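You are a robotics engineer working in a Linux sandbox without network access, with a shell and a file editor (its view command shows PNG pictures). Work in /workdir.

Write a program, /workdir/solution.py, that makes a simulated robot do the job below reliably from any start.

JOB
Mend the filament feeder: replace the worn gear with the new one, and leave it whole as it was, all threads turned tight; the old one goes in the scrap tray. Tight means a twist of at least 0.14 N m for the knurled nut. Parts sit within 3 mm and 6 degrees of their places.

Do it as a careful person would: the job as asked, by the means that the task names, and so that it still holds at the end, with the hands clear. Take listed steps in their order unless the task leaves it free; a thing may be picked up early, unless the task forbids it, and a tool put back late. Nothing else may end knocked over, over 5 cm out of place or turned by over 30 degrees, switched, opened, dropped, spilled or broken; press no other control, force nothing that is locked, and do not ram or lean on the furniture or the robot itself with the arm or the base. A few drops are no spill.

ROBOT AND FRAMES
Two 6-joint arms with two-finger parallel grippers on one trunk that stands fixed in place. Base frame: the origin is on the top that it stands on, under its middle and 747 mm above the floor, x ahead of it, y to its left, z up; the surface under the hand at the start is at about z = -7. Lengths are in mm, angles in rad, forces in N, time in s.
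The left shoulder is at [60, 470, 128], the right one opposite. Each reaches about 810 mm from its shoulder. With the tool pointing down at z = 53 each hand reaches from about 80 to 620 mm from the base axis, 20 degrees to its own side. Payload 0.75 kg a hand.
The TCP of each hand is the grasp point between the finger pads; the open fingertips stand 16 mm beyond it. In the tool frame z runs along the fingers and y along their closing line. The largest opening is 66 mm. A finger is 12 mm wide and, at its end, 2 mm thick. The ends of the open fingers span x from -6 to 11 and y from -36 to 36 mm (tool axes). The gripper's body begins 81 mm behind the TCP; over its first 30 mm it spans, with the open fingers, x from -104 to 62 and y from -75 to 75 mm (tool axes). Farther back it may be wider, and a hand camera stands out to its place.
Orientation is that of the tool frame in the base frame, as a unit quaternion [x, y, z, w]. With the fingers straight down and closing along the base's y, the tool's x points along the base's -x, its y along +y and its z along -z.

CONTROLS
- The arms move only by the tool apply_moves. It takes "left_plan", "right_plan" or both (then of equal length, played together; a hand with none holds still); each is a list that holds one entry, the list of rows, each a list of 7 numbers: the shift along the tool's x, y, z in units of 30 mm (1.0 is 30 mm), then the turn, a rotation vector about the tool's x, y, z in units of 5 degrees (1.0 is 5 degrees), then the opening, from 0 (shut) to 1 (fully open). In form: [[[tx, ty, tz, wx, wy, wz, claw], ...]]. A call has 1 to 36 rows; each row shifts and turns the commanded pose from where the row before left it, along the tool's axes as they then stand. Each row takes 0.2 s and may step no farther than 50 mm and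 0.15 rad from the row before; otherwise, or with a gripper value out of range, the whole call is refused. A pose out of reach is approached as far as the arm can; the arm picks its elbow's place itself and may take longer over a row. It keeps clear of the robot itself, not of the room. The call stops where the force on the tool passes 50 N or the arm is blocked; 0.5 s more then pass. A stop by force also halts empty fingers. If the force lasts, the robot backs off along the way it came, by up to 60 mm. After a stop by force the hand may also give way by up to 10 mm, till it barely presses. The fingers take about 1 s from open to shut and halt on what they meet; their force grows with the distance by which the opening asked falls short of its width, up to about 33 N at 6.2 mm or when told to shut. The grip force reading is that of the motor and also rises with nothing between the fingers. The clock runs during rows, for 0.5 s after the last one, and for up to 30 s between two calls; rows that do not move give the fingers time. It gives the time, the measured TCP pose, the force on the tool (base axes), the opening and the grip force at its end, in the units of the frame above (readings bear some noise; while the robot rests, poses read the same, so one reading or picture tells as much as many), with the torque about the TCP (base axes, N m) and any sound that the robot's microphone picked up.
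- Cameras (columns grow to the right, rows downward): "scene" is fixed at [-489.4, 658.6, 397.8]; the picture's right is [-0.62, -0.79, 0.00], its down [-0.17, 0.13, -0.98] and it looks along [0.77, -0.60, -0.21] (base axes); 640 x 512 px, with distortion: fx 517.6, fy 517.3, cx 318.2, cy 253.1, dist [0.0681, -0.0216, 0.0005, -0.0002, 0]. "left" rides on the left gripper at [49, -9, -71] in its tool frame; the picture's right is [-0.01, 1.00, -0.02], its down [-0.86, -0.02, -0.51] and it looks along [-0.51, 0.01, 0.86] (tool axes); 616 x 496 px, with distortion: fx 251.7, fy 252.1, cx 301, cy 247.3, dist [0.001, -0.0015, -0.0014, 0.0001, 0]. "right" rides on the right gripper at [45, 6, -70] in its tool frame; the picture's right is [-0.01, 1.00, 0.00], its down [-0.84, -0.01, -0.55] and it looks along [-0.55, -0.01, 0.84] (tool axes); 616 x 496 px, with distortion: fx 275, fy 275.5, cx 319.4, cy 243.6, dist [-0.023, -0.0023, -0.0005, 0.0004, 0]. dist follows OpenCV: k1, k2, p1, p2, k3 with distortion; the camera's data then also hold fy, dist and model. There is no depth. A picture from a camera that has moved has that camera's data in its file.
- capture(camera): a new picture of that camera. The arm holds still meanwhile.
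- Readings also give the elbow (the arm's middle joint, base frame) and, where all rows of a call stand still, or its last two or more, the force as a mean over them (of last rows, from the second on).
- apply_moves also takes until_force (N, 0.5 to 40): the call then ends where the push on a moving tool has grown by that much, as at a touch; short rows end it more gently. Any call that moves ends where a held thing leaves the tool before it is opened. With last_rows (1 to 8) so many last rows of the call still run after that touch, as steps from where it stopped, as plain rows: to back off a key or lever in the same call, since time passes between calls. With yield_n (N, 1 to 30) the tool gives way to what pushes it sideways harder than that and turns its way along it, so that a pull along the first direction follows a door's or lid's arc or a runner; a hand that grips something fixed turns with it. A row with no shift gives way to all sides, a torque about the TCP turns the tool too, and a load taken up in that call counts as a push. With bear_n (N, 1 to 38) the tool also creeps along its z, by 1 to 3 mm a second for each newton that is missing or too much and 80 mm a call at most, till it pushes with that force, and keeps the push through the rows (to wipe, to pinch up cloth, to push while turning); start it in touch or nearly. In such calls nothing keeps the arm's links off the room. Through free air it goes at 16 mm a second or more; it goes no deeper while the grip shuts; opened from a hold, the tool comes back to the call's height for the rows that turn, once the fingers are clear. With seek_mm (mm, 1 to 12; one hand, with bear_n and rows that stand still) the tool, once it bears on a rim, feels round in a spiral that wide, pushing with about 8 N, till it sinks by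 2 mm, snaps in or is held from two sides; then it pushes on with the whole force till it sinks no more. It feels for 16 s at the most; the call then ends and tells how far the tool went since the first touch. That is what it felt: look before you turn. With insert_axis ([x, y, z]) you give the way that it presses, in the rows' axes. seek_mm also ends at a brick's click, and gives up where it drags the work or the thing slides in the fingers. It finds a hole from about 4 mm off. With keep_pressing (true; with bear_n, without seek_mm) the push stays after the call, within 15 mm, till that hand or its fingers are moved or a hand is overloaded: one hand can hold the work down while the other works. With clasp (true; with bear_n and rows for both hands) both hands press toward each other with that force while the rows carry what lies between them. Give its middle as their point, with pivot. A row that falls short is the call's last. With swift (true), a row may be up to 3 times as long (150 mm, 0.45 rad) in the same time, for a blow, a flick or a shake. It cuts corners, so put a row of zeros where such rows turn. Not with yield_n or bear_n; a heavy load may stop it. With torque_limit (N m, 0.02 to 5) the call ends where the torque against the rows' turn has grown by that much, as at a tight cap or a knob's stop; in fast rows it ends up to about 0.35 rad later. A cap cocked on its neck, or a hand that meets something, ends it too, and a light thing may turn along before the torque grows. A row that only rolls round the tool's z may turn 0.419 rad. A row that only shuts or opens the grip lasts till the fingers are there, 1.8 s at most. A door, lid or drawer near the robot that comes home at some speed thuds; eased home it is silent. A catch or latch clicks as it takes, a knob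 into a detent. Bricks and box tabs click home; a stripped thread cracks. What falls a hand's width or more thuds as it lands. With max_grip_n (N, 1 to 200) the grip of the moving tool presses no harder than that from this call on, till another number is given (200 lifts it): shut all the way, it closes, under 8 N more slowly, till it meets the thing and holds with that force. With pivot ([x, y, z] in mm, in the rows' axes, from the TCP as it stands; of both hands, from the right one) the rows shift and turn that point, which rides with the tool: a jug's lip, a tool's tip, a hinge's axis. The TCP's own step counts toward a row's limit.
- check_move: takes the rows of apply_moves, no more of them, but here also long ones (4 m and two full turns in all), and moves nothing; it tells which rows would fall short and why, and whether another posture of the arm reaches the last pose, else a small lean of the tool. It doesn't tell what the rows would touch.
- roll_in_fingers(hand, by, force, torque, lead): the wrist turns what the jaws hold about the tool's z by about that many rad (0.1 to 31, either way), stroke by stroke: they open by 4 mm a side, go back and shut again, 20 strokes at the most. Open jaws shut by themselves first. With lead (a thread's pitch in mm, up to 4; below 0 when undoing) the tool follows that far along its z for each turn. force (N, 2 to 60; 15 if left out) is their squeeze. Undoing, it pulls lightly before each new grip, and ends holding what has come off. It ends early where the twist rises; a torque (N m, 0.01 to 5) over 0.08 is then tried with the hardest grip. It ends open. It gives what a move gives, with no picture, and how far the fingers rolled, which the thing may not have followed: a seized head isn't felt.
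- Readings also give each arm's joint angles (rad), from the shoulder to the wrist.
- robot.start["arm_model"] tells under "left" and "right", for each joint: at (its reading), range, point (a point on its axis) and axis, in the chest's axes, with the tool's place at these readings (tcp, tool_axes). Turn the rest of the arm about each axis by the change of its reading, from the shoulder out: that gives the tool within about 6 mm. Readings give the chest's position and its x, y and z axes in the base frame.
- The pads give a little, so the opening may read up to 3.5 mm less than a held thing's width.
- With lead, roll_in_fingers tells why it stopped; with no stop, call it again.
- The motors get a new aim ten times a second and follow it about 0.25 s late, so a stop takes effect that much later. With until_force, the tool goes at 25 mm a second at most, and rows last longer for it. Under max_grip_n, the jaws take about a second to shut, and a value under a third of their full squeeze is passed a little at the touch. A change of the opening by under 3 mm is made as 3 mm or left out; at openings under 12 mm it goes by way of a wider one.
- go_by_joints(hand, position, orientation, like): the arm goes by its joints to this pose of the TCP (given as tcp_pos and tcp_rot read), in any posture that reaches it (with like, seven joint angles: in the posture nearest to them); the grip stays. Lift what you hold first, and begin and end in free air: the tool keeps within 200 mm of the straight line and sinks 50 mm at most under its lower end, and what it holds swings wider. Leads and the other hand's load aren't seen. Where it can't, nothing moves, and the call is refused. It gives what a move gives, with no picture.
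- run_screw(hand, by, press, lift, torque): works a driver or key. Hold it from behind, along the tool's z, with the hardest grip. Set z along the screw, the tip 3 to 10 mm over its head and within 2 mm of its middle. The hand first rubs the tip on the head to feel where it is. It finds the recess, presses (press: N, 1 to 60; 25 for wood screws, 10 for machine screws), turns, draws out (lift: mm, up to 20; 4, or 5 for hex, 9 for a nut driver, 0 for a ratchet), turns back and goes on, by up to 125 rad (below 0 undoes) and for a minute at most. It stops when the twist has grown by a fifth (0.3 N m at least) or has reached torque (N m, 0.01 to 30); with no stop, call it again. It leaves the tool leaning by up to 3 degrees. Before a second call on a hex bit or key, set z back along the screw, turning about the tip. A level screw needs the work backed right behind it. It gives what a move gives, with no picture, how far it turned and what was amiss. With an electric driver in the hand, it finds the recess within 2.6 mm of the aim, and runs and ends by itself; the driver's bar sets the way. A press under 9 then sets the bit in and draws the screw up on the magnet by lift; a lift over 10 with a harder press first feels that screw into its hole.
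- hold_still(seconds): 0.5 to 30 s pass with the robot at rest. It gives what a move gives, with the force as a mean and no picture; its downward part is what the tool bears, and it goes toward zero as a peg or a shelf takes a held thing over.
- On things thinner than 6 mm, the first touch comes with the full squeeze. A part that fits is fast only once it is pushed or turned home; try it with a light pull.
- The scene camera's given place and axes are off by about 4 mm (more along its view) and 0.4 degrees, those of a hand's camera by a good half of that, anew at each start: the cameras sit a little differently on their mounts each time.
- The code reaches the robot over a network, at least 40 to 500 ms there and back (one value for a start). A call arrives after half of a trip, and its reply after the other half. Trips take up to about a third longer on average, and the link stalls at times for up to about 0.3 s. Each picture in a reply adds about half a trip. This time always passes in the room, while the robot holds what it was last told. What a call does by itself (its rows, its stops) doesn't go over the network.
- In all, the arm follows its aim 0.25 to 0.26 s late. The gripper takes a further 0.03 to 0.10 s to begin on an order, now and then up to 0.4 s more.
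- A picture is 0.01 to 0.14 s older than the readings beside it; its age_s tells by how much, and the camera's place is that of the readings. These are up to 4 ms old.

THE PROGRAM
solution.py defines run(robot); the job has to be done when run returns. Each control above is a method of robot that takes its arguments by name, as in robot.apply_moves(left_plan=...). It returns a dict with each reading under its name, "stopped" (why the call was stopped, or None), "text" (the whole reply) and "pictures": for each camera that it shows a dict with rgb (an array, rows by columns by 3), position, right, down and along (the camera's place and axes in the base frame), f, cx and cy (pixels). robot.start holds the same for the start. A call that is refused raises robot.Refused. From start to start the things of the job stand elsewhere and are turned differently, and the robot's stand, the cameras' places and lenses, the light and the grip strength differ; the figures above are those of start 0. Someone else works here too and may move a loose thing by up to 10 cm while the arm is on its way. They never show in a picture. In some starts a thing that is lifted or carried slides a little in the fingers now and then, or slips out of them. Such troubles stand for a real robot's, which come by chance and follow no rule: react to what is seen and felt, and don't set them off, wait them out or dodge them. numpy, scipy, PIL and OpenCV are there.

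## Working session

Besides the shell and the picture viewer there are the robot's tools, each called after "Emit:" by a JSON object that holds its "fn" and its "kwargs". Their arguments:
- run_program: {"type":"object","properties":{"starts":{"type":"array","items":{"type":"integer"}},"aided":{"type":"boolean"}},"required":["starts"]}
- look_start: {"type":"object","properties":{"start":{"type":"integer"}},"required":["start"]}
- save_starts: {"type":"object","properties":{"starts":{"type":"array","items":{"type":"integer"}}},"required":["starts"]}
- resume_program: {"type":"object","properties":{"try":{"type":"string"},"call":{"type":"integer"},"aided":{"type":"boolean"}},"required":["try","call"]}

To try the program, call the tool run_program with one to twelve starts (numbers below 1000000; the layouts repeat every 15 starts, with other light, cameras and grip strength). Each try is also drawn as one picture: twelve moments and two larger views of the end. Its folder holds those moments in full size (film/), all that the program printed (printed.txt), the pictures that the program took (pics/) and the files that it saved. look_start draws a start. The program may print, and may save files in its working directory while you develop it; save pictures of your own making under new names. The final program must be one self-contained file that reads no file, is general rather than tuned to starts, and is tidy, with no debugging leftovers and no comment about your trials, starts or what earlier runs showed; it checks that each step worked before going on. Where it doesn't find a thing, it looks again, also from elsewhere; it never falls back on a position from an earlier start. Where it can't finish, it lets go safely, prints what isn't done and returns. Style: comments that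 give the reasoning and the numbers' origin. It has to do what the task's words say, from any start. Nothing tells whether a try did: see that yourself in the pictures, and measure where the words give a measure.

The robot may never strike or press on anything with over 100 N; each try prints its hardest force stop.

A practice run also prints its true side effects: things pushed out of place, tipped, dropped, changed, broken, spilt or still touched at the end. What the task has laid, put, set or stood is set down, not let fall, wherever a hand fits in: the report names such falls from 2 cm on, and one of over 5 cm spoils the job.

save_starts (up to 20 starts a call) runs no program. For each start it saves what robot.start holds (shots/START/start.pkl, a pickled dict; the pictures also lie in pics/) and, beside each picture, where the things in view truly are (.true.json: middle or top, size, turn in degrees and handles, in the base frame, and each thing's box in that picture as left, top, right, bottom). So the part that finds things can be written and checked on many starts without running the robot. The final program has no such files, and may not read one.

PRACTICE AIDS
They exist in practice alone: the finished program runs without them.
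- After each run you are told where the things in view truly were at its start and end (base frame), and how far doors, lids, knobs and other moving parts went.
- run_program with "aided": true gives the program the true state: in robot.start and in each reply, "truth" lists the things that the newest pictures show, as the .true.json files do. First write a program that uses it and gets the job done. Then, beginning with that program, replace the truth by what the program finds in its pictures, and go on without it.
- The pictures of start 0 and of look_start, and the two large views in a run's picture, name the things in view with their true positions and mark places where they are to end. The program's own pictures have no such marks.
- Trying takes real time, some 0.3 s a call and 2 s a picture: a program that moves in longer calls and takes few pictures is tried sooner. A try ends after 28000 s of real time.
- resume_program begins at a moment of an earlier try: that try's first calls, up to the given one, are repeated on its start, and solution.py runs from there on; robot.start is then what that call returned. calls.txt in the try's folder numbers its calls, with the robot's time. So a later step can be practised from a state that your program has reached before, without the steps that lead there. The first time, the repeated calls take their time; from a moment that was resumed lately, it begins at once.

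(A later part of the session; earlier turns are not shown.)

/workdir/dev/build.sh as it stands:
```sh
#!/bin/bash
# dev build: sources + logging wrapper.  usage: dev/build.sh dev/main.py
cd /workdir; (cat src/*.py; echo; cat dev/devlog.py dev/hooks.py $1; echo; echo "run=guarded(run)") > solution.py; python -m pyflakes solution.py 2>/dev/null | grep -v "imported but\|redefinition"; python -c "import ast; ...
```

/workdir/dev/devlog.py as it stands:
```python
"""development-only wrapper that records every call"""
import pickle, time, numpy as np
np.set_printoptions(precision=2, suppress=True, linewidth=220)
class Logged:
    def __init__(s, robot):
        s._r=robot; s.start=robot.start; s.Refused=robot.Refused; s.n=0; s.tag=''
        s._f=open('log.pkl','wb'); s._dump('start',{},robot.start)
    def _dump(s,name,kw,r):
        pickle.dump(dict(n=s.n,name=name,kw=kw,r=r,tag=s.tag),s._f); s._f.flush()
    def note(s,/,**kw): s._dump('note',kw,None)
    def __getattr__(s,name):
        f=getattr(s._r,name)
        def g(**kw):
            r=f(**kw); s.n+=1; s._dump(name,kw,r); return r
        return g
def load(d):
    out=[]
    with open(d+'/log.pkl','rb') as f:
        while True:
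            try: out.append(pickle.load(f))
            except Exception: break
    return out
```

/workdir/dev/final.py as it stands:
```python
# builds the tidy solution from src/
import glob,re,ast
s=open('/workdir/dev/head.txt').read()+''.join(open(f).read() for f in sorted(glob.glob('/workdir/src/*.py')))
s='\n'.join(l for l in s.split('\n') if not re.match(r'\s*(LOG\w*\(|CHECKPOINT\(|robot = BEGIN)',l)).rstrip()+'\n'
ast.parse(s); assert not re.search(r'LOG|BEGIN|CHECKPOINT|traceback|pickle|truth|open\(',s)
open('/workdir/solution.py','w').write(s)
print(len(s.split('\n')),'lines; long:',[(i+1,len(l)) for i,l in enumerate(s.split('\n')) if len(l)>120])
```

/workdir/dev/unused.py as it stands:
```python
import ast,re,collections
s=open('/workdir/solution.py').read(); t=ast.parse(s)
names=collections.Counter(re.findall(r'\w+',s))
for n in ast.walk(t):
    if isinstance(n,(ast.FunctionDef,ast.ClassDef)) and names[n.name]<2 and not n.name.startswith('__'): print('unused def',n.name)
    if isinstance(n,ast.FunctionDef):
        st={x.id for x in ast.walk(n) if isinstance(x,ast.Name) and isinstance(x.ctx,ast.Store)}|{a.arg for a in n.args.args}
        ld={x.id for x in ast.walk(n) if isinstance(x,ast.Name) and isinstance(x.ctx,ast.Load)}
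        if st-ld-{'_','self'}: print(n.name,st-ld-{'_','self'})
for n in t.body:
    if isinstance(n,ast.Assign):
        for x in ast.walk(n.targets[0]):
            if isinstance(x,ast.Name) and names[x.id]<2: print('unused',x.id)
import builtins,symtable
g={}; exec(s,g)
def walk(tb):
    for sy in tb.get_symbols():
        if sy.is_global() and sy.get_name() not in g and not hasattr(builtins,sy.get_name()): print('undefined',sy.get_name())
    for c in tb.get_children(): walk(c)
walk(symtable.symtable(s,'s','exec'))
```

```bash
cd /workdir && head -14 runs/052*/out.txt | cut -c1-150; grep -v "swung" runs/052*/out.txt | cut -c1-190
```

```text
2 JAM [0.99 0.95 0.03 0.   2.17 0.98]
3   swung [ 0.99  0.71  0.18 -0.    2.18  0.98] [0.99 0.66 0.2  0.   2.17 0.98] None
4   swung [ 0.99  0.83  0.27 -0.    2.14  0.98] [0.99 0.86 0.2  0.   2.17 0.98] None
5   swung [0.99 0.81 0.46 0.   2.16 0.98] [0.99 0.78 0.45 0.   2.17 0.98] None
5   bent [0.99 0.81 0.46 0.   2.16 0.98] [329.37 -63.2  189.42]
8   swung [ 1.07  0.95  0.23 -0.    1.91  1.  ] [1.07 0.91 0.2  0.   1.91 1.  ] None
9   swung [1.07 0.78 0.14 0.   1.94 1.  ] [1.07 0.71 0.2  0.   1.91 1.  ] None
10   swung [1.07 0.73 0.14 0.   1.9  1.  ] [1.07 0.71 0.1  0.   1.91 1.  ] None
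10 JAM left 0.14 318.15
11   swung [ 1.07  0.57  0.12 -0.    1.94  1.  ] [1.07 0.5  0.2  0.   1.9  1.  ] None
12   swung [1.07 0.68 0.26 0.   1.88 1.  ] [1.07 0.7  0.2  0.   1.9  1.  ] None
13   swung [ 1.07  0.65  0.46 -0.    1.9   1.  ] [1.07 0.62 0.45 0.   1.9  1.  ] None
13   bent [ 1.07  0.65  0.46 -0.    1.9   1.  ] [311.14   9.96 268.11]
15   swung [ 0.98  0.92  0.27 -0.    2.1   1.  ] [0.98 0.94 0.2  0.   2.13 1.  ] None
2 JAM [0.99 0.95 0.03 0.   2.17 0.98]
5   bent [0.99 0.81 0.46 0.   2.16 0.98] [329.37 -63.2  189.42]
10 JAM left 0.14 318.15
13   bent [ 1.07  0.65  0.46 -0.    1.9   1.  ] [311.14   9.96 268.11]
17 JAM left 0.18 291.38
20   bent [ 0.98  0.68  0.45 -0.    2.1   1.  ] [331.06  63.19 251.98]
24 JAM left 0.29 300.75
28 JAM left 0.3 306.39
32 JAM left 0.17 317.02
35   bent [ 1.1   0.65  0.43 -0.    2.07  1.  ] [282.9   32.04 274.13]
40 JAM right 0.23 294.17
43   bent [1.01 0.68 0.46 0.   1.98 1.  ] [334.44 -37.58 249.76]
47 JAM right 0.26 315.93
51 JAM right 0.28 300.19
55 JAM right 0.2 302.54
58   bent [1.07 0.66 0.46 0.   2.11 1.  ] [293.92 -46.65 262.85]
62 JAM right 0.25 300.74
65   bent [1.12 0.66 0.46 0.   1.98 1.  ] [282.9  -12.69 257.72]
```

```bash
cd /workdir && dev/build.sh; grep -n -B2 -A2 "^STRAIGHT" src/40*
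```

```text
19-HAND = 200.0  # from the wrist to the TCP
20-REACH = 588.0  # from the shoulder to the wrist; the arm is straight, and hard to steer, at 606
21:STRAIGHT = 0.2  # the elbow's angle then
22-MAX_ROWS = 36
23-LOST = 10.0  # the doubt about the aim after a stop: (5 mrad)^2, in units of what one move tells, (1.5 mrad)^2
```

Emit:
{"fn": "run_program", "kwargs": {"starts": [56,70,71,72,73,74,75,76,77,78,79,80], "aided": true}}

```text
start 56: the program ran to its end; ended at 1156 s after 661 calls; force stops 0; side effects: none; picture: runs/053_start56/film.png
truly, at the start (base frame, mm): feeder body middle [125.0, 65.0, 40.0], turned -83.0 degrees; idler bearing middle [123.0, 83.0, 52.0], turned -83.0 degrees; new gear middle [200.0, 232.0, 7.0], turned 151.0 degrees; feeder cover middle [125.0, 65.0, 71.0], turned -83.0 degrees; knurled nut middle [121.0, 102.0, 82.0], turned -83.0 degrees; knurled nut middle [130.0, 28.0, 82.0], turned 119.0 degrees; feed knob middle [126.0, 63.0, 85.0], turned -83.0 degrees; worn gear middle [126.0, 63.0, 56.0], turned -83.0 degrees; scrap tray top [265.0, -130.0, -3.0], turned -75.0 degrees; leaflet middle [555.0, -18.0, 125.0], turned -89.0 degrees; scrap tray middle [265.0, -130.0, 3.0], turned -75.0 degrees; parts tray middle [259.0, 266.0, -2.0], turned -95.0 degrees; toy crab middle [457.0, -389.0, 4.0], turned -22.0 degrees; clicker case middle [190.0, -378.0, 4.0], turned -17.0 degrees
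truly, at the end (base frame, mm): feeder body middle [128.0, 70.0, 40.0], turned -85.0 degrees; idler bearing middle [126.0, 88.0, 52.0], turned -85.0 degrees; new gear middle [128.0, 68.0, 56.0], turned 125.0 degrees; feeder cover middle [128.0, 70.0, 71.0], turned -85.0 degrees; knurled nut middle [124.0, 107.0, 82.0], turned 74.0 degrees; knurled nut middle [131.0, 33.0, 82.0], turned 9.0 degrees; feed knob middle [128.0, 68.0, 85.0], turned -86.0 degrees; worn gear middle [265.0, -128.0, 7.0], turned -120.0 degrees; scrap tray top [265.0, -130.0, -3.0], turned -75.0 degrees; clicker case middle [190.0, -378.0, 4.0], turned -17.0 degrees; parts tray middle [259.0, 266.0, -2.0], turned -95.0 degrees; toy crab middle [457.0, -389.0, 4.0], turned -22.0 degrees; scrap tray middle [265.0, -130.0, 3.0], turned -75.0 degrees

start 70: the program ran to its end; ended at 1128 s after 621 calls; force stops 0; side effects: none; picture: runs/053_start70/film.png
truly, at the start (base frame, mm): feeder body middle [120.0, -50.0, 42.0], turned -81.0 degrees; idler bearing middle [117.0, -32.0, 54.0], turned -81.0 degrees; new gear middle [263.0, 63.0, 8.0], turned 166.0 degrees; feeder cover middle [120.0, -50.0, 74.0], turned -81.0 degrees; knurled nut middle [114.0, -13.0, 84.0], turned 130.0 degrees; knurled nut middle [126.0, -87.0, 84.0], turned -81.0 degrees; feed knob middle [120.0, -52.0, 87.0], turned -81.0 degrees; worn gear middle [120.0, -52.0, 58.0], turned -81.0 degrees; scrap tray top [194.0, -273.0, -2.0], turned -124.0 degrees; scrap tray middle [194.0, -273.0, 4.0], turned -124.0 degrees; toy crab middle [391.0, -562.0, 6.0], turned 48.0 degrees; clicker case middle [204.0, -576.0, 5.0], turned 39.0 degrees
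truly, at the end (base frame, mm): feeder body middle [121.0, -49.0, 42.0], turned -85.0 degrees; idler bearing middle [120.0, -30.0, 54.0], turned -85.0 degrees; new gear middle [121.0, -50.0, 58.0], turned 141.0 degrees; feeder cover middle [121.0, -49.0, 73.0], turned -85.0 degrees; knurled nut middle [118.0, -11.0, 84.0], turned 84.0 degrees; knurled nut middle [125.0, -86.0, 84.0], turned 179.0 degrees; feed knob middle [121.0, -51.0, 87.0], turned -86.0 degrees; worn gear middle [194.0, -275.0, 8.0], turned -125.0 degrees; scrap tray top [194.0, -273.0, -2.0], turned -124.0 degrees; scrap tray middle [194.0, -273.0, 4.0], turned -124.0 degrees; toy crab middle [391.0, -562.0, 6.0], turned 48.0 degrees; clicker case middle [204.0, -576.0, 5.0], turned 39.0 degrees; parts tray middle [296.0, 121.0, -1.0], turned -78.0 degrees

start 71: the program ran to its end; ended at 1247 s after 692 calls; force stops 0; side effects: none; picture: runs/053_start71/film.png
truly, at the start (base frame, mm): feeder body middle [125.0, 65.0, 40.0], turned -83.0 degrees; idler bearing middle [123.0, 83.0, 52.0], turned -83.0 degrees; new gear middle [200.0, 232.0, 7.0], turned 151.0 degrees; feeder cover middle [125.0, 65.0, 71.0], turned -83.0 degrees; knurled nut middle [121.0, 102.0, 82.0], turned -83.0 degrees; knurled nut middle [130.0, 28.0, 82.0], turned 119.0 degrees; feed knob middle [126.0, 63.0, 85.0], turned -83.0 degrees; worn gear middle [126.0, 63.0, 56.0], turned -83.0 degrees; scrap tray top [265.0, -130.0, -3.0], turned -75.0 degrees; scrap tray middle [265.0, -130.0, 3.0], turned -75.0 degrees; leaflet middle [555.0, -18.0, 125.0], turned -89.0 degrees; parts tray middle [259.0, 266.0, -2.0], turned -95.0 degrees; clicker case middle [190.0, -378.0, 4.0],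 turned -17.0 degrees
truly, at the end (base frame, mm): feeder body middle [123.0, 76.0, 40.0], turned -86.0 degrees; idler bearing middle [122.0, 94.0, 52.0], turned -86.0 degrees; new gear middle [123.0, 75.0, 56.0], turned 125.0 degrees; feeder cover middle [123.0, 77.0, 71.0], turned -86.0 degrees; knurled nut middle [120.0, 114.0, 82.0], turned 157.0 degrees; knurled nut middle [126.0, 39.0, 82.0], turned 15.0 degrees; feed knob middle [123.0, 74.0, 85.0], turned -86.0 degrees; worn gear middle [267.0, -128.0, 7.0], turned -104.0 degrees; scrap tray top [265.0, -129.0, -3.0], turned -75.0 degrees; clicker case middle [190.0, -378.0, 4.0], turned -17.0 degrees; toy crab middle [457.0, -389.0, 4.0], turned -22.0 degrees; parts tray middle [259.0, 266.0, -2.0], turned -95.0 degrees; scrap tray middle [265.0, -129.0, 3.0], turned -75.0 degrees

start 72: the program ran to its end; ended at 1488 s after 729 calls; force stops 0; side effects: none; picture: runs/053_start72/film.png
truly, at the start (base frame, mm): feeder body middle [321.0, -99.0, 44.0], turned -107.0 degrees; idler bearing middle [326.0, -83.0, 54.0], turned -107.0 degrees; new gear middle [260.0, 85.0, 12.0], turned -135.0 degrees; feeder cover middle [321.0, -99.0, 73.0], turned -107.0 degrees; knurled nut middle [331.0, -65.0, 84.0], turned 114.0 degrees; knurled nut middle [311.0, -133.0, 83.0], turned -111.0 degrees; feed knob middle [320.0, -101.0, 86.0], turned -107.0 degrees; worn gear middle [320.0, -101.0, 58.0], turned -107.0 degrees; scrap tray top [194.0, -228.0, 2.0], turned -85.0 degrees; parts tray middle [283.0, 127.0, 4.0], turned -78.0 degrees; scrap tray middle [194.0, -228.0, 8.0], turned -85.0 degrees; leaflet middle [581.0, -192.0, 131.0], turned -91.0 degrees; toy crab middle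 [339.0, -551.0, 10.0], turned 6.0 degrees; clicker case middle [201.0, -587.0, 9.0], turned 15.0 degrees
truly, at the end (base frame, mm): feeder body middle [307.0, -108.0, 44.0], turned -109.0 degrees; idler bearing middle [313.0, -92.0, 54.0], turned -109.0 degrees; new gear middle [306.0, -110.0, 58.0], turned 10.0 degrees; feeder cover middle [307.0, -108.0, 73.0], turned -109.0 degrees; knurled nut middle [319.0, -75.0, 83.0], turned 130.0 degrees; knurled nut middle [296.0, -141.0, 83.0], turned -72.0 degrees; feed knob middle [307.0, -110.0, 86.0], turned -107.0 degrees; worn gear middle [195.0, -228.0, 12.0], turned -115.0 degrees; scrap tray top [194.0, -228.0, 2.0], turned -85.0 degrees; toy crab middle [339.0, -551.0, 10.0], turned 6.0 degrees; scrap tray middle [194.0, -228.0, 8.0], turned -85.0 degrees; clicker case middle [201.0, -587.0, 9.0], turned 15.0 degrees; parts tray middle [283.0, 127.0, 4.0], turned -78.0 degrees; leaflet middle [581.0, -192.0, 131.0], turned -91.0 degrees

start 73: the program ran to its end; ended at 1224 s after 719 calls; force stops 0; side effects: none; picture: runs/053_start73/film.png
truly, at the start (base frame, mm): feeder body middle [145.0, -88.0, 43.0], turned 73.0 degrees; idler bearing middle [140.0, -105.0, 54.0], turned 73.0 degrees; new gear middle [13.0, -190.0, 10.0], turned 46.0 degrees; feeder cover middle [145.0, -88.0, 74.0], turned 73.0 degrees; knurled nut middle [134.0, -124.0, 84.0], turned 73.0 degrees; knurled nut middle [156.0, -53.0, 84.0], turned 73.0 degrees; feed knob middle [146.0, -86.0, 88.0], turned 73.0 degrees; worn gear middle [146.0, -86.0, 58.0], turned 73.0 degrees; scrap tray top [236.0, 91.0, 0.0], turned 17.0 degrees; scrap tray middle [236.0, 91.0, 6.0], turned 17.0 degrees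; clicker case middle [413.0, 305.0, 7.0], turned 151.0 degrees; parts tray middle [-31.0, -190.0, 1.0], turned 53.0 degrees
truly, at the end (base frame, mm): feeder body middle [143.0, -91.0, 43.0], turned 73.0 degrees; idler bearing middle [137.0, -108.0, 54.0], turned 73.0 degrees; new gear middle [144.0, -89.0, 58.0], turned 13.0 degrees; feeder cover middle [142.0, -91.0, 74.0], turned 73.0 degrees; knurled nut middle [132.0, -126.0, 84.0], turned -145.0 degrees; knurled nut middle [154.0, -55.0, 84.0], turned -142.0 degrees; feed knob middle [143.0, -89.0, 88.0], turned 75.0 degrees; worn gear middle [236.0, 91.0, 10.0], turned 107.0 degrees; scrap tray top [236.0, 90.0, 0.0], turned 17.0 degrees; toy crab middle [297.0, 447.0, 8.0], turned 172.0 degrees; clicker case middle [413.0, 305.0, 7.0], turned 151.0 degrees; scrap tray middle [236.0, 90.0, 6.0], turned 17.0 degrees

start 74: the program ran to its end; ended at 1395 s after 737 calls; force stops 0; side effects: none; picture: runs/053_start74/film.png
truly, at the start (base frame, mm): feeder body middle [130.0, 58.0, 44.0], turned 78.0 degrees; idler bearing middle [126.0, 41.0, 55.0], turned 78.0 degrees; new gear middle [157.0, -90.0, 13.0], turned -98.0 degrees; feeder cover middle [130.0, 58.0, 74.0], turned 78.0 degrees; knurled nut middle [122.0, 23.0, 84.0], turned -127.0 degrees; knurled nut middle [137.0, 92.0, 84.0], turned -19.0 degrees; feed knob middle [130.0, 60.0, 87.0], turned 78.0 degrees; worn gear middle [130.0, 60.0, 59.0], turned 78.0 degrees; scrap tray top [197.0, 280.0, 3.0], turned 94.0 degrees; scrap tray middle [197.0, 280.0, 9.0], turned 94.0 degrees; clicker case middle [325.0, 522.0, 10.0], turned -172.0 degrees
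truly, at the end (base frame, mm): feeder body middle [128.0, 56.0, 44.0], turned 79.0 degrees; idler bearing middle [125.0, 39.0, 55.0], turned 79.0 degrees; new gear middle [129.0, 58.0, 59.0], turned -92.0 degrees; feeder cover middle [128.0, 57.0, 74.0], turned 80.0 degrees; knurled nut middle [122.0, 22.0, 83.0], turned 145.0 degrees; knurled nut middle [135.0, 91.0, 83.0], turned -45.0 degrees; feed knob middle [129.0, 58.0, 87.0], turned 82.0 degrees; worn gear middle [196.0, 276.0, 12.0], turned 124.0 degrees; scrap tray top [197.0, 280.0, 3.0], turned 94.0 degrees; clicker case middle [325.0, 522.0, 10.0], turned -172.0 degrees; scrap tray middle [197.0, 280.0, 9.0], turned 94.0 degrees; toy crab middle [147.0, 600.0, 11.0], turned 122.0 degrees; parts tray middle [105.0, -137.0, 4.0], turned 81.0 degrees

start 75: the program ran to its end; ended at 1157 s after 651 calls; force stops 0; side effects: none; picture: runs/053_start75/film.png
truly, at the start (base frame, mm): feeder body middle [145.0, -91.0, 40.0], turned -42.0 degrees; idler bearing middle [131.0, -79.0, 52.0], turned -42.0 degrees; new gear middle [249.0, 65.0, 6.0], turned 90.0 degrees; feeder cover middle [145.0, -91.0, 71.0], turned -42.0 degrees; knurled nut middle [117.0, -66.0, 82.0], turned 49.0 degrees; knurled nut middle [173.0, -117.0, 83.0], turned 80.0 degrees; feed knob middle [146.0, -93.0, 85.0], turned -42.0 degrees; worn gear middle [146.0, -93.0, 56.0], turned -42.0 degrees; scrap tray top [232.0, -267.0, -3.0], turned -109.0 degrees; parts tray middle [286.0, 99.0, -2.0], turned -87.0 degrees; leaflet middle [517.0, -178.0, 125.0], turned -84.0 degrees; scrap tray middle [232.0, -267.0, 3.0], turned -109.0 degrees; toy crab middle [264.0, -610.0, 4.0], turned -18.0 degrees
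truly, at the end (base frame, mm): feeder body middle [144.0, -98.0, 40.0], turned -49.0 degrees; idler bearing middle [132.0, -84.0, 52.0], turned -49.0 degrees; new gear middle [146.0, -100.0, 56.0], turned 130.0 degrees; feeder cover middle [145.0, -98.0, 71.0], turned -50.0 degrees; knurled nut middle [120.0, -69.0, 82.0], turned -61.0 degrees; knurled nut middle [169.0, -126.0, 82.0], turned 28.0 degrees; feed knob middle [146.0, -99.0, 85.0], turned -50.0 degrees; worn gear middle [233.0, -264.0, 7.0], turned -109.0 degrees; scrap tray top [232.0, -267.0, -3.0], turned -109.0 degrees; scrap tray middle [232.0, -267.0, 3.0], turned -109.0 degrees; toy crab middle [264.0, -610.0, 4.0], turned -18.0 degrees; leaflet middle [517.0, -178.0, 125.0], turned -84.0 degrees; clicker case middle [155.0, -606.0, 3.0], turned 39.0 degrees; parts tray middle [286.0, 99.0, -2.0], turned -87.0 degrees

start 76: the program ran to its end; ended at 1281 s after 657 calls; force stops 0; side effects: none; picture: runs/053_start76/film.png
truly, at the start (base frame, mm): feeder body middle [138.0, 52.0, 40.0], turned 109.0 degrees; idler bearing middle [144.0, 34.0, 51.0], turned 109.0 degrees; new gear middle [249.0, -97.0, 6.0], turned -110.0 degrees; feeder cover middle [138.0, 52.0, 71.0], turned 109.0 degrees; knurled nut middle [150.0, 16.0, 82.0], turned 109.0 degrees; knurled nut middle [126.0, 88.0, 82.0], turned -62.0 degrees; feed knob middle [137.0, 54.0, 85.0], turned 109.0 degrees; worn gear middle [137.0, 54.0, 55.0], turned 109.0 degrees; scrap tray top [22.0, 236.0, -4.0], turned 122.0 degrees; parts tray middle [242.0, -154.0, -3.0], turned 144.0 degrees; scrap tray middle [22.0, 236.0, 2.0], turned 122.0 degrees
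truly, at the end (base frame, mm): feeder body middle [136.0, 56.0, 40.0], turned 104.0 degrees; idler bearing middle [140.0, 38.0, 51.0], turned 104.0 degrees; new gear middle [135.0, 58.0, 55.0], turned -95.0 degrees; feeder cover middle [135.0, 56.0, 71.0], turned 105.0 degrees; knurled nut middle [145.0, 19.0, 82.0], turned -82.0 degrees; knurled nut middle [126.0, 92.0, 82.0], turned -170.0 degrees; feed knob middle [135.0, 58.0, 85.0], turned 118.0 degrees; worn gear middle [20.0, 235.0, 6.0], turned 78.0 degrees; scrap tray top [22.0, 236.0, -4.0], turned 122.0 degrees; parts tray middle [242.0, -154.0, -3.0], turned 144.0 degrees; scrap tray middle [22.0, 236.0, 2.0], turned 122.0 degrees

start 77: the program ran to its end; ended at 1187 s after 660 calls; force stops 0; side effects: none; picture: runs/053_start77/film.png
truly, at the start (base frame, mm): feeder body middle [309.0, -21.0, 39.0], turned -59.0 degrees; idler bearing middle [300.0, -5.0, 50.0], turned -59.0 degrees; new gear middle [195.0, 129.0, 5.0], turned 31.0 degrees; feeder cover middle [309.0, -21.0, 70.0], turned -59.0 degrees; knurled nut middle [290.0, 11.0, 81.0], turned 74.0 degrees; knurled nut middle [329.0, -53.0, 80.0], turned -59.0 degrees; feed knob middle [310.0, -22.0, 84.0], turned -59.0 degrees; worn gear middle [310.0, -22.0, 54.0], turned -59.0 degrees; scrap tray top [165.0, -194.0, -5.0], turned -61.0 degrees; leaflet middle [534.0, 76.0, 124.0], turned -87.0 degrees; parts tray middle [235.0, 178.0, -4.0], turned -68.0 degrees; scrap tray middle [165.0, -194.0, 1.0], turned -61.0 degrees; clicker case middle [231.0, -470.0, 1.0], turned -3.0 degrees; toy crab middle [372.0, -492.0, 3.0], turned 38.0 degrees
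truly, at the end (base frame, mm): feeder body middle [306.0, -20.0, 39.0], turned -63.0 degrees; idler bearing middle [298.0, -3.0, 50.0], turned -63.0 degrees; new gear middle [306.0, -21.0, 54.0], turned 12.0 degrees; feeder cover middle [306.0, -20.0, 70.0], turned -63.0 degrees; knurled nut middle [289.0, 14.0, 80.0], turned 114.0 degrees; knurled nut middle [323.0, -53.0, 80.0], turned -131.0 degrees; feed knob middle [307.0, -21.0, 84.0], turned -63.0 degrees; worn gear middle [165.0, -194.0, 5.0], turned -106.0 degrees; scrap tray top [165.0, -194.0, -5.0], turned -61.0 degrees; clicker case middle [231.0, -470.0, 1.0], turned -3.0 degrees; toy crab middle [372.0, -492.0, 3.0], turned 38.0 degrees; parts tray middle [235.0, 178.0, -4.0], turned -68.0 degrees; scrap tray middle [165.0, -194.0, 1.0], turned -61.0 degrees

start 78: the program ran to its end; ended at 1473 s after 786 calls; force stops 0; side effects: none; picture: runs/053_start78/film.png
truly, at the start (base frame, mm): feeder body middle [169.0, 3.0, 42.0], turned -19.0 degrees; idler bearing middle [152.0, 9.0, 54.0], turned -19.0 degrees; new gear middle [200.0, 222.0, 8.0], turned -145.0 degrees; feeder cover middle [169.0, 3.0, 74.0], turned -19.0 degrees; knurled nut middle [133.0, 15.0, 84.0], turned -19.0 degrees; knurled nut middle [205.0, -9.0, 85.0], turned 153.0 degrees; feed knob middle [171.0, 3.0, 88.0], turned -19.0 degrees; worn gear middle [171.0, 3.0, 58.0], turned -19.0 degrees; scrap tray top [219.0, -164.0, -1.0], turned -101.0 degrees; parts tray middle [259.0, 258.0, -1.0], turned -89.0 degrees; scrap tray middle [219.0, -164.0, 5.0], turned -101.0 degrees; leaflet middle [523.0, 63.0, 127.0], turned -75.0 degrees; toy crab middle [425.0, -395.0, 6.0], turned 42.0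 degrees
truly, at the end (base frame, mm): feeder body middle [164.0, -4.0, 42.0], turned -17.0 degrees; idler bearing middle [147.0, 1.0, 54.0], turned -17.0 degrees; new gear middle [166.0, -5.0, 58.0], turned -132.0 degrees; feeder cover middle [164.0, -4.0, 74.0], turned -18.0 degrees; knurled nut middle [128.0, 7.0, 84.0], turned -178.0 degrees; knurled nut middle [200.0, -16.0, 84.0], turned 50.0 degrees; feed knob middle [166.0, -5.0, 88.0], turned -19.0 degrees; worn gear middle [219.0, -164.0, 9.0], turned -116.0 degrees; scrap tray top [219.0, -164.0, -1.0], turned -101.0 degrees; clicker case middle [292.0, -438.0, 5.0], turned -29.0 degrees; toy crab middle [425.0, -395.0, 6.0], turned 42.0 degrees; parts tray middle [259.0, 258.0, -1.0], turned -89.0 degrees; scrap tray middle [219.0, -164.0, 5.0], turned -101.0 degrees

start 79: the program ran to its end; ended at 1372 s after 735 calls; force stops 0; side effects: none; picture: runs/053_start79/film.png
truly, at the start (base frame, mm): feeder body middle [151.0, 99.0, 38.0], turned 81.0 degrees; idler bearing middle [148.0, 82.0, 49.0], turned 81.0 degrees; new gear middle [95.0, -96.0, 5.0], turned -50.0 degrees; feeder cover middle [151.0, 99.0, 69.0], turned 81.0 degrees; knurled nut middle [145.0, 63.0, 79.0], turned 81.0 degrees; knurled nut middle [156.0, 135.0, 79.0], turned -17.0 degrees; feed knob middle [151.0, 101.0, 82.0], turned 81.0 degrees; worn gear middle [151.0, 101.0, 53.0], turned 81.0 degrees; scrap tray top [35.0, 276.0, -4.0], turned 98.0 degrees; scrap tray middle [35.0, 276.0, 1.0], turned 98.0 degrees; clicker case middle [169.0, 601.0, 3.0], turned 176.0 degrees
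truly, at the end (base frame, mm): feeder body middle [149.0, 113.0, 38.0], turned 81.0 degrees; idler bearing middle [147.0, 95.0, 49.0], turned 81.0 degrees; new gear middle [150.0, 114.0, 53.0], turned -58.0 degrees; feeder cover middle [149.0, 113.0, 69.0], turned 80.0 degrees; knurled nut middle [144.0, 77.0, 79.0], turned -146.0 degrees; knurled nut middle [155.0, 149.0, 79.0], turned -171.0 degrees; feed knob middle [150.0, 115.0, 82.0], turned 81.0 degrees; worn gear middle [35.0, 274.0, 5.0], turned 82.0 degrees; scrap tray top [35.0, 276.0, -4.0], turned 98.0 degrees; clicker case middle [169.0, 601.0, 3.0], turned 176.0 degrees; scrap tray middle [35.0, 276.0, 1.0], turned 98.0 degrees

start 80: the program ran to its end; ended at 1490 s after 753 calls; force stops 0; side effects: none; picture: runs/053_start80/film.png
truly, at the start (base frame, mm): feeder body middle [124.0, -91.0, 46.0], turned 64.0 degrees; idler bearing middle [116.0, -107.0, 58.0], turned 64.0 degrees; new gear middle [11.0, -158.0, 12.0], turned 90.0 degrees; feeder cover middle [124.0, -91.0, 77.0], turned 64.0 degrees; knurled nut middle [107.0, -124.0, 88.0], turned 173.0 degrees; knurled nut middle [140.0, -57.0, 87.0], turned 64.0 degrees; feed knob middle [125.0, -89.0, 91.0], turned 64.0 degrees; worn gear middle [125.0, -89.0, 61.0], turned 64.0 degrees; scrap tray top [231.0, 27.0, 3.0], turned 49.0 degrees; toy crab middle [326.0, 383.0, 11.0], turned 172.0 degrees; clicker case middle [417.0, 273.0, 9.0], turned 109.0 degrees
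truly, at the end (base frame, mm): feeder body middle [123.0, -91.0, 46.0], turned 63.0 degrees; idler bearing middle [115.0, -108.0, 58.0], turned 63.0 degrees; new gear middle [124.0, -89.0, 61.0], turned 90.0 degrees; feeder cover middle [123.0, -91.0, 77.0], turned 63.0 degrees; knurled nut middle [107.0, -125.0, 87.0], turned -179.0 degrees; knurled nut middle [140.0, -58.0, 87.0], turned -50.0 degrees; feed knob middle [124.0, -90.0, 91.0], turned 62.0 degrees; worn gear middle [229.0, 24.0, 12.0], turned 65.0 degrees; scrap tray top [231.0, 27.0, 3.0], turned 49.0 degrees; toy crab middle [326.0, 383.0, 11.0], turned 172.0 degrees; clicker case middle [417.0, 273.0, 9.0], turned 109.0 degrees
```

```bash
cd /workdir && grep -E "DRAG|CAME|Trouble:|Error|hold MISSED|SLIP|thud|STRAIGHT|bent" runs/053*/out.txt | cut -c1-160; grep -h "tighten" runs/053*/out.txt | awk '{printf "%s ", $4}'
```

```text
runs/053_start56/out.txt:4   bent [ 0.99  0.83  0.44 -0.    2.09  0.98] [338.99 -49.17 181.65]
runs/053_start71/out.txt:324 SLIP worn gear [125.38  68.43 123.61]
runs/053_start80/out.txt:400 SLIP new gear [   9.58 -159.92   84.28]
0.27 0.28 0.28 0.27 0.27 0.28 0.28 0.27 0.27 0.26 0.27 0.29 0.27 0.24 0.27 0.27 0.28 0.29 0.27 0.27 0.27 0.25 0.28 0.28 
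```

```bash
cd /workdir && python dev/final.py && python dev/unused.py; cp solution.py dev/final_v1.py; sed -n 1,445p solution.py
```

```text
1983 lines; long: []
unused def run
undefined y
undefined x
"""Mend the filament feeder: swap its worn gear for the new one, and leave it whole and tight.

The hand cameras find the things by fitting models to the edges in their pictures. The readings put a
hand some degrees off, so both arms are first calibrated on the feeder. One hand then takes the feeder
apart and puts it together again, and the other holds it down whenever it would come along. Each step
is checked by sight, touch or sound, and a part that has slipped or was moved is looked for again.
"""

import collections
import contextlib
import copy
import functools
import itertools

import cv2
import numpy as np
from scipy.optimize import least_squares
from scipy.spatial.transform import Rotation

# ---------------------------------------------------------------------------
# Geometry. Poses are 4x4 matrices; lengths are mm and angles rad.
# ---------------------------------------------------------------------------

norm = np.linalg.norm
UP = np.array([0.0, 0.0, 1.0])
HALF_TURN = np.diag([-1.0, -1, 1, 1])


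def turn(vector):
    return cv2.Rodrigues(np.asarray(vector, float))[0]


def turn_of(matrix):
    return Rotation.from_matrix(matrix[:3, :3]).as_rotvec()


def pose(place=(0, 0, 0), rotation=None):
    out = np.eye(4)
    out[:3, 3] = place
    if rotation is not None:
        out[:3, :3] = rotation
    return out


def pose_from_axes(place, axes):
    """Axes that are given rounded are made square again."""
    return pose(place, Rotation.from_matrix(np.transpose(axes)).as_matrix())


def upright(place, yaw=0.0):
    return pose(place, turn([0, 0, yaw]))


def fingers_down(place, yaw, pitch=0.0):
    """A tool pose. The hand camera faces along yaw; pitch > 0 makes it look more steeply down."""
    return pose(place, turn([0, 0, yaw]) @ np.diag([-1.0, 1, -1]) @ turn([0, pitch, 0]))


def inverse(frame):
    return pose(-frame[:3, :3].T @ frame[:3, 3], frame[:3, :3].T)


def apply(frame, points):
    return np.asarray(points, float) @ frame[:3, :3].T + frame[:3, 3]


def shifted(frame, by):
    return pose(frame[:3, 3] + by, frame[:3, :3])


def nudge(step):
    """The pose of a small step: three shifts, then a rotation vector."""
    return pose(step[:3], turn(step[3:6]))


def step_of(frame):
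    return np.r_[frame[:3, 3], turn_of(frame)]


def gap(start, goal):
    """Shift and turn from one pose to another, in the axes that both are given in."""
    return np.r_[goal[:3, 3] - start[:3, 3], turn_of(goal[:3, :3] @ start[:3, :3].T)]


def yaw_of(frame):
    """Heading from the y axis, which is level both for upright parts and for the tool."""
    return np.arctan2(-frame[0, 1], frame[1, 1])


def wrap(angle):
    return (angle + np.pi) % (2 * np.pi) - np.pi


def heading(yaw):
    return np.array([np.cos(yaw), np.sin(yaw), 0.0])


# ---------------------------------------------------------------------------
# Shapes: sets of convex solids whose edges are matched to the pictures.
# ---------------------------------------------------------------------------

def unit(vectors):
    return vectors / norm(vectors, axis=-1, keepdims=True)


class Solid:
    """The convex body between two anticlockwise rings of corners, with points along its edges.

    The side edges of a smooth solid show only where they are its contour. A solid of
    weight 0 is not matched; it only hides what lies behind it."""

    def __init__(self, lower, upper, smooth=False, spacing=2.0, weight=1.0):
        self.lower, self.upper, self.style = lower, upper, (smooth, spacing, weight)
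        up = unit(np.cross(upper[1] - upper[0], upper[2] - upper[1]))
        outward = unit(np.cross(np.roll(lower, -1, 0) - lower, upper - lower))
        rows = []

        def edge(start, end, face, other_face, contour_only):
            count = max(1, round(norm(end - start) / spacing))
            for share in (np.arange(count) + 0.5) / count:
                rows.append([*start + share * (end - start), *unit(end - start), *face, *other_face,
                             contour_only, weight * norm(end - start) / count])

        for i in range(len(lower)):
            edge(upper[i - 1], upper[i], outward[i - 1], up, False)
            edge(lower[i - 1], lower[i], outward[i - 1], -up, False)
            edge(lower[i], upper[i], outward[i - 1], outward[i], smooth)
        rows = np.array(rows)
        self.points, self.tangents, self.face_a, self.face_b = (rows[:, k:k + 3] for k in (0, 3, 6, 9))
        self.smooth, self.lengths = rows[:, 12] > 0, rows[:, 13]
        self.normals = np.vstack([outward, up, -up])
        self.offsets = np.r_[(outward * lower).sum(1), upper[0] @ up, -lower[0] @ up]
        self.corners = np.vstack([lower, upper])

    def moved(self, frame):
        return Solid(apply(frame, self.lower), apply(frame, self.upper), *self.style)


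def level(outline, z):
    return np.c_[outline, np.full(len(outline), z)]


def rectangle(length, width, x=0.0, y=0.0):
    return np.array([[1, 1], [-1, 1], [-1, -1], [1, -1]]) * [length / 2, width / 2] + [x, y]


def circle(radius, x=0.0, sides=24):
    angles = np.arange(sides) * 2 * np.pi / sides
    return np.c_[x + radius * np.cos(angles), radius * np.sin(angles)]


def box(length, width, low, high, x=0.0, y=0.0, **more):
    outline = rectangle(length, width, x, y)
    return Solid(level(outline, low), level(outline, high), **more)


def drum(radius, low, high, x=0.0, **more):
    outline = circle(radius, x, 32 if radius > 7.5 else 16)
    return Solid(level(outline, low), level(outline, high), smooth=True, **more)


class Shape:
    def __init__(self, *solids):
        self.solids = solids
        for name in ("points", "tangents", "face_a", "face_b", "smooth", "lengths", "normals", "offsets", "corners"):
            setattr(self, name, np.concatenate([getattr(solid, name) for solid in solids]))
        self.first_face = np.cumsum([0] + [len(solid.offsets) for solid in solids[:-1]])

    def moved(self, frame):
        return Shape(*(solid.moved(frame) for solid in self.solids))

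    def __add__(self, other):
        return Shape(*self.solids, *other.solids)

    def clearance(self, points):
        """How far each point is outside the solids, at the least."""
        return np.maximum.reduceat(points @ self.normals.T - self.offsets, self.first_face, axis=1).min(1)

    def room_for(self, other, frame):
        """The gap to another shape at this pose, at the least. Either may point a corner at a face of the other."""
        return min(self.clearance(apply(frame, other.points)).min(),
                   other.clearance(apply(inverse(frame), self.corners)).min())

    def hides(self, eye, points, margin=-0.05):
        """Which points lie behind the solids, grown by the margin. Shrunk by a hair, none hides its own edges."""
        rays = eye - points
        reach = norm(rays, axis=1, keepdims=True)
        slope = (rays / reach) @ self.normals.T + 1e-12
        cross = (self.offsets + margin - points @ self.normals.T) / slope
        enter = np.maximum.reduceat(np.where(slope < 0, cross, 0), self.first_face, axis=1)
        leave = np.minimum.reduceat(np.where(slope > 0, cross, reach), self.first_face, axis=1)
        return (np.minimum(leave, reach) > np.maximum(enter, 0)).any(1)

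    def edges_seen_from(self, eye):
        rays = eye - self.points
        a, b = (rays * self.face_a).sum(1) > 0, (rays * self.face_b).sum(1) > 0
        index = np.flatnonzero(np.where(self.smooth, a != b, a | b) & (self.lengths > 0))
        return index[~self.hides(eye, self.points[index])]


# ---------------------------------------------------------------------------
# Vision: pictures, and fitting shapes to the edges in them.
# ---------------------------------------------------------------------------

def camera_pose(picture):
    return pose_from_axes(picture["position"], [picture["right"], picture["down"], picture["along"]])


class View:
    """A picture, the pose of its camera, and a mask of the pixels that the hand hides."""

    def __init__(self, picture, camera):
        self.rgb = picture["rgb"]
        self.image = cv2.GaussianBlur(self.rgb.astype(np.float32), (0, 0), 0.6)
        self.size = np.array(self.rgb.shape[1::-1])
        self.focal = np.array([picture["f"], picture.get("fy", picture["f"])])
        self.middle = np.array([picture["cx"], picture["cy"]])
        self.distortion = np.array(picture.get("dist", np.zeros(5)), float)
        self.camera = camera
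        self.hidden = np.zeros(self.rgb.shape[:2], bool)

    def pixels(self, points):
        seen = apply(inverse(self.camera), points)
        depth = np.maximum(seen[..., 2], 1.0)
        x, y = seen[..., 0] / depth, seen[..., 1] / depth
        k1, k2, p1, p2, k3 = self.distortion
        r = x * x + y * y
        radial = r * (k1 + r * (k2 + r * k3))
        bend = np.stack([x * radial + 2 * p1 * x * y + p2 * (r + 2 * x * x),
                         y * radial + 2 * p2 * x * y + p1 * (r + 2 * y * y)], -1)
        # The polynomial runs wild beyond the picture's corners, which lie at r < 3.
        return (np.stack([x, y], -1) + bend * (r < 3.5)[..., None]) * self.focal + self.middle

    def on_level(self, pixels, z):
        """Where the pixels' rays meet the height z."""
        matrix = np.array([[self.focal[0], 0, self.middle[0]], [0, self.focal[1], self.middle[1]], [0, 0, 1]])
        flat = cv2.undistortPoints(np.asarray(pixels, float).reshape(-1, 1, 2), matrix, self.distortion)[:, 0]
        rays = np.c_[flat, np.ones(len(flat))] @ self.camera[:3, :3].T
        return self.camera[:3, 3] + rays * (z - self.camera[2, 3]) / np.minimum(rays[:, 2:], -1e-3)

    def shows(self, pixels):
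        inside = np.clip(pixels, 3, self.size - 4)
        return (inside == pixels).all(-1) & ~self.hidden[inside[..., 1].astype(int), inside[..., 0].astype(int)]

    def colours(self, pixels):
        grid = np.asarray(pixels, np.float32).reshape(len(pixels), -1, 2)
        found = cv2.remap(self.image, grid[..., 0], grid[..., 1], cv2.INTER_CUBIC, borderMode=cv2.BORDER_REPLICATE)
        return found.reshape(*pixels.shape[:-1], 3)

    def outline(self, shape, frame, grow=3):
        """The pixels that a shape covers."""
        mask = np.zeros(self.hidden.shape, np.uint8)
        for solid in shape.solids:
            corners = np.round(self.pixels(apply(frame, solid.corners))).clip(-9999, 9999)
            cv2.fillConvexPoly(mask, cv2.convexHull(corners.astype(np.int32)), 1)
        return cv2.dilate(mask, np.ones((2 * grow + 1,) * 2, np.uint8)) > 0

    def masked(self, mask):
        other = copy.copy(self)
        vars(other).pop("edge_maps", None)
        other.hidden = self.hidden | mask
        return other

    def without(self, shape, frame):
        """The same view with this shape's pixels counted as hidden too."""
        return self.masked(self.outline(shape, frame))

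    def without_edges(self, shape, frame):
        """Hides only the shape's edges, so that what lies on it can still be found."""
        edges, mask = Edges(self, shape, frame), np.zeros(self.hidden.shape, np.uint8)
        along = 2 * edges.normals[:, ::-1] * [1, -1]
        dashes = np.stack([edges.pixels - along, edges.pixels + along], 1)
        cv2.polylines(mask, dashes.round().astype(np.int32), False, 1, 3)
        return self.masked(mask > 0)

    def edge_maps(self):
        """For eight directions, how clearly the colour changes along that direction rather than across it."""
        dx, dy = cv2.Sobel(self.image, -1, 1, 0) / 8, cv2.Sobel(self.image, -1, 0, 1) / 8
        slopes = [norm(dx * float(np.cos(a)) + dy * float(np.sin(a)), axis=2) for a in np.arange(8) * np.pi / 8]
        usable = np.pad(~self.hidden[4:-4, 4:-4], 4)
        return np.array([cv2.GaussianBlur(np.clip((slopes[k] - slopes[k - 4]) / 12, 0, 1) * usable, (0, 0), 1.5)
                         for k in range(8)])


class Edges:
    """The points of a shape's edges that a view should show, with their normals in the picture."""

    def __init__(self, view, shape, frame, hidden_too=False):
        index = shape.edges_seen_from(apply(inverse(frame), view.camera[:3, 3]))
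        index = index[view.shows(view.pixels(apply(frame, shape.points[index]))) | hidden_too]
        self.view, self.points = view, shape.points[index]
        self.pixels = view.pixels(apply(frame, self.points))
        along = (view.pixels(apply(frame, self.points + 0.1 * shape.tangents[index])) - self.pixels) / 0.1 + 1e-9
        self.normals = unit(along[:, ::-1] * [1, -1])
        # Points under 3 px apart look at the same pixels, so they share one vote.
        self.votes = np.minimum(1, norm(along, axis=1) * shape.lengths[index] / 3)

    def offsets(self, frame):
        return ((self.view.pixels(apply(frame, self.points)) - self.pixels) * self.normals).sum(1)

    def steps(self, reach):
        """Place and clearness (0 to 1) of the four strongest colour steps along each normal."""
        if not len(self.pixels):
            return np.zeros((0, 4)), np.zeros((0, 4))
        places = np.arange(-reach - 1, reach + 1.01, 0.5)
        line = self.pixels[:, None] + places[:, None] * self.normals[:, None]
        profile = sum(self.view.colours(line + side * self.normals[:, None, ::-1] * [1, -1]) for side in (-1, 0, 1)) / 3
        slope = norm(profile[:, 2:] - profile[:, :-2], axis=2)
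        before, here, after = slope[:, :-2], slope[:, 1:-1], slope[:, 2:]
        peaks = np.where((here > before) & (here >= after), here, 0)
        places = places[2:-2] + np.clip(0.25 * (before - after) / np.minimum(before - 2 * here + after, -1e-6), -1, 1)
        best = np.argsort(-peaks, 1)[:, :4]
        # The cameras' grain alone gives slopes of up to about 3 grey levels a pixel.
        return np.take_along_axis(places, best, 1), np.clip((np.take_along_axis(peaks, best, 1) - 3) / 15, 0, 1)


NEAR = ((8, 4), (5, 2), (3, 1.2), (3, 0.7))  # stages of a fit: search reach and tolerance, in pixels
FAR = ((20, 10), (14, 6)) + NEAR


def fit(sightings, spread, stages=NEAR):
    """The parameters that lay the shapes' edges on edges in the pictures, and the support found for them.

    sightings(parameters) lists (view, shape, pose); the parameters are expected within spread of zero.
    Support is at most 0.77; a right fit gives 0.5 to 0.7, and chance some 0.2."""
    spread = np.asarray(spread, float)
    state, basis, support = np.zeros(len(spread)), np.eye(len(spread)), 0.0
    for reach, tolerance in stages:
        edges = [Edges(*sighting) for sighting in sightings(state * spread)]
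        votes = np.concatenate([e.votes for e in edges])
        if votes.sum() < 5:
            return state * spread, 0.0
        places, clearness = (np.concatenate(part) for part in zip(*(e.steps(reach) for e in edges)))
        varied = [zip(edges, sightings((state + 1e-3 * b) * spread)) for b in basis]
        jacobian = 1e3 * np.transpose([np.concatenate([e.offsets(frame) for e, (_, _, frame) in v]) for v in varied])
        step = np.zeros(len(spread))
        for _ in range(6):
            pull = clearness * np.exp(-0.5 * ((places - (jacobian @ step)[:, None]) / tolerance) ** 2) + 1e-12
            trust = votes * pull.sum(1) / (pull.sum(1) + 0.3)
            weighted = jacobian.T * trust / (2 * tolerance) ** 2
            wanted = (pull * places).sum(1) / pull.sum(1)
            step = np.linalg.solve(weighted @ jacobian + basis, weighted @ wanted - state)
        state, support = state + step, trust.sum() / votes.sum()
    return state * spread, support


def fit_pose(views, shape, frame, spread, stages=NEAR):
    """Fit one shape; spread is given as shifts and turns in the shape's own axes."""
    step, support = fit(lambda x: [(view, shape, frame @ nudge(x)) for view in views], spread, stages)
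    return frame @ nudge(step), support


def search(view, shape, frame, reach, yaws=(0.0,), allowed=None):
    """Slide the shape over the level, up to reach mm each way and at these turns; gives the best pose and its match.

    allowed(places) may tell which places are worth a try."""
    stride = 2 * norm(apply(frame, shape.corners.mean(0)) - view.camera[:3, 3]) / view.focal[0]  # two pixels
    ticks = np.arange(-np.ceil(reach / stride), np.ceil(reach / stride) + 1) * stride
    shifts = level(np.reshape(np.meshgrid(ticks, ticks), (2, -1)).T, 0)
    if allowed:
        shifts = shifts[allowed(frame[:3, 3] + shifts)]
    best = frame, 0.0
    for yaw in yaws if len(shifts) else ():
        turned = frame @ upright([0, 0, 0], yaw)
        edges = Edges(view, shape, turned, hidden_too=True)
        directions = np.round(np.arctan2(edges.normals[:, 1], edges.normals[:, 0]) * 8 / np.pi).astype(int) % 8
        for batch in np.array_split(shifts, 1 + len(shifts) // 1000):
            pixels = view.pixels(apply(turned, edges.points) + batch[:, None]).clip(0, view.size - 1)
            columns, rows = np.moveaxis(pixels.round().astype(int), -1, 0)
            scores = view.edge_maps[directions, rows, columns] @ edges.votes / (edges.votes.sum() + 1)
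            if scores.max() > best[1]:
                best = shifted(turned, batch[scores.argmax()]), scores.max()
    return best


# ---------------------------------------------------------------------------
# Models. All sizes were measured from hand-camera pictures, to about 0.3 mm.
# ---------------------------------------------------------------------------

FULL_OPENING = 66.0
TIP = 16.0  # the fingertips stand this far beyond the TCP
TIP_MIDDLE = [3.2, 0, TIP]


@functools.lru_cache(maxsize=None)
def fingers(opening, length):
    """The last so many mm of both fingers, in the tool frame."""
    end = TIP - 0.7  # the rounded tip looks this much shorter
    at_tip = np.array([-1.8, 8.3, 0.0, 1.1])  # x from, x to, inner face, outer face
    flare = np.array([-0.353, 0.189, 0.095, 0.463])  # their change for each mm back from the tip

    def section(side, back):
        x0, x1, inner, outer = at_tip + back * flare
        return level(rectangle(x1 - x0, outer - inner, (x0 + x1) / 2, side * (opening + inner + outer) / 2), end - back)

    shape = Shape(*(Solid(section(side, length), section(side, 0), spacing=length / 20) for side in (1, -1)))
    shape.lengths[shape.points[:, 2] < end - length + 0.01] = 0  # the cut is no real edge
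    return shape


# The hand behind the fingers: their rail, the camera, a bracket opposite that, and the wrist.
HOUSING = Shape(box(48, 152, -115, -74, spacing=16), box(42, 44, -92, -60, x=43, spacing=16),
                box(96, 52, -165, -98, x=-72, spacing=16), box(70, 70, -240, -115, spacing=30))
# The robot's trunk: a round foot, and a pole that leans backwards.
TRUNK = Shape(drum(60, -15, 100), Solid(level(circle(30), 100), level(circle(30, -100), 500)))
POLE = np.array([-30.0, 0.0])  # at the height of a working hand

SHAFT, STUD = 2.0, 38.0  # x of the motor's shaft and of the two studs
SHAFT_TOP, STUD_TOP = 97.3, 92.4
FOOT = (129.0, 99.0, 13.0)
LEAFLET = 265.0  # its height; it is the tallest thing on the table


def feeder_body():
    """Origin: the middle of the foot, on the table. x runs along the cover, away from the idler."""
    solids = [box(*FOOT[:2], 0, FOOT[2]), box(42, 42, 13, 47, x=SHAFT, weight=0), box(93, 53, 47.3, 54),  # motor, plate
              drum(3.7, 54, SHAFT_TOP, x=SHAFT), drum(8.2, 54, 66.9, x=-18.6), drum(2.2, 66, 69.8, x=-18.6)]  # idler
    for side in (1, -1):
        across = pose([-10, 0, 58], turn([-side * np.pi / 2, 0, 0]))
        solids += [drum(6.8, 54, 76, x=side * STUD, weight=0.5), drum(2.3, 76, STUD_TOP, x=side * STUD),  # pillar
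                   box(9.3, 12, 54, 62.8, x=-10, y=side * 20.5),  # filament guide, with its tube and cap
                   drum(3.7, 26.5, 35, weight=0).moved(across), drum(3.3, 35, 37.8).moved(across)]
    return Shape(*solids)


# A part's origin is the middle of its underside. A thin drum that ends flush with a face is a hole.
Kind = collections.namedtuple("Kind", [
    "shape",
    "seat",   # its height in the feeder
    "peg",    # the top of what it slides over
    "proud",  # how far above its seat it rests until it is screwed or pressed home
    "hold",   # the fingertips' height above its underside: off the idler (gear) or the cover (nut, knob)
    "waist",  # the height at which it is pinched to be stood up again
    "tilts",  # the tilts, in degrees, at which it can come to rest; a gear or cover is the same either way up
])
GEAR = Kind(Shape(drum(10.35, 0, 20.2), drum(4.2, 19, 20.2), drum(4.2, 0, 1)),
            seat=54, peg=SHAFT_TOP, proud=0, hold=10.5, waist=11, tilts=(0, 90))
COVER = Kind(Shape(box(94, 36, 0, 8), drum(7, 7, 8, x=SHAFT), drum(2.8, 7, 8, x=STUD), drum(2.8, 7, 8, x=-STUD)),
             seat=76, peg=STUD_TOP, proud=0, hold=1.5, waist=4, tilts=(0, 15, 35, 55))  # it may lean on the feeder
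NUT = Kind(Shape(drum(7, 0, 4), drum(10.9, 4, 13), drum(2.7, 12, 13), drum(2.7, 0, 1)),
           seat=84, peg=STUD_TOP, proud=4.2, hold=4, waist=9, tilts=(0, 45, 90, 180))
KNOB = Kind(Shape(drum(13.75, 0, 14), drum(4.2, 0, 1)),
            seat=87, peg=SHAFT_TOP, proud=1.5, hold=2, waist=9, tilts=(0, 90, 180))
```

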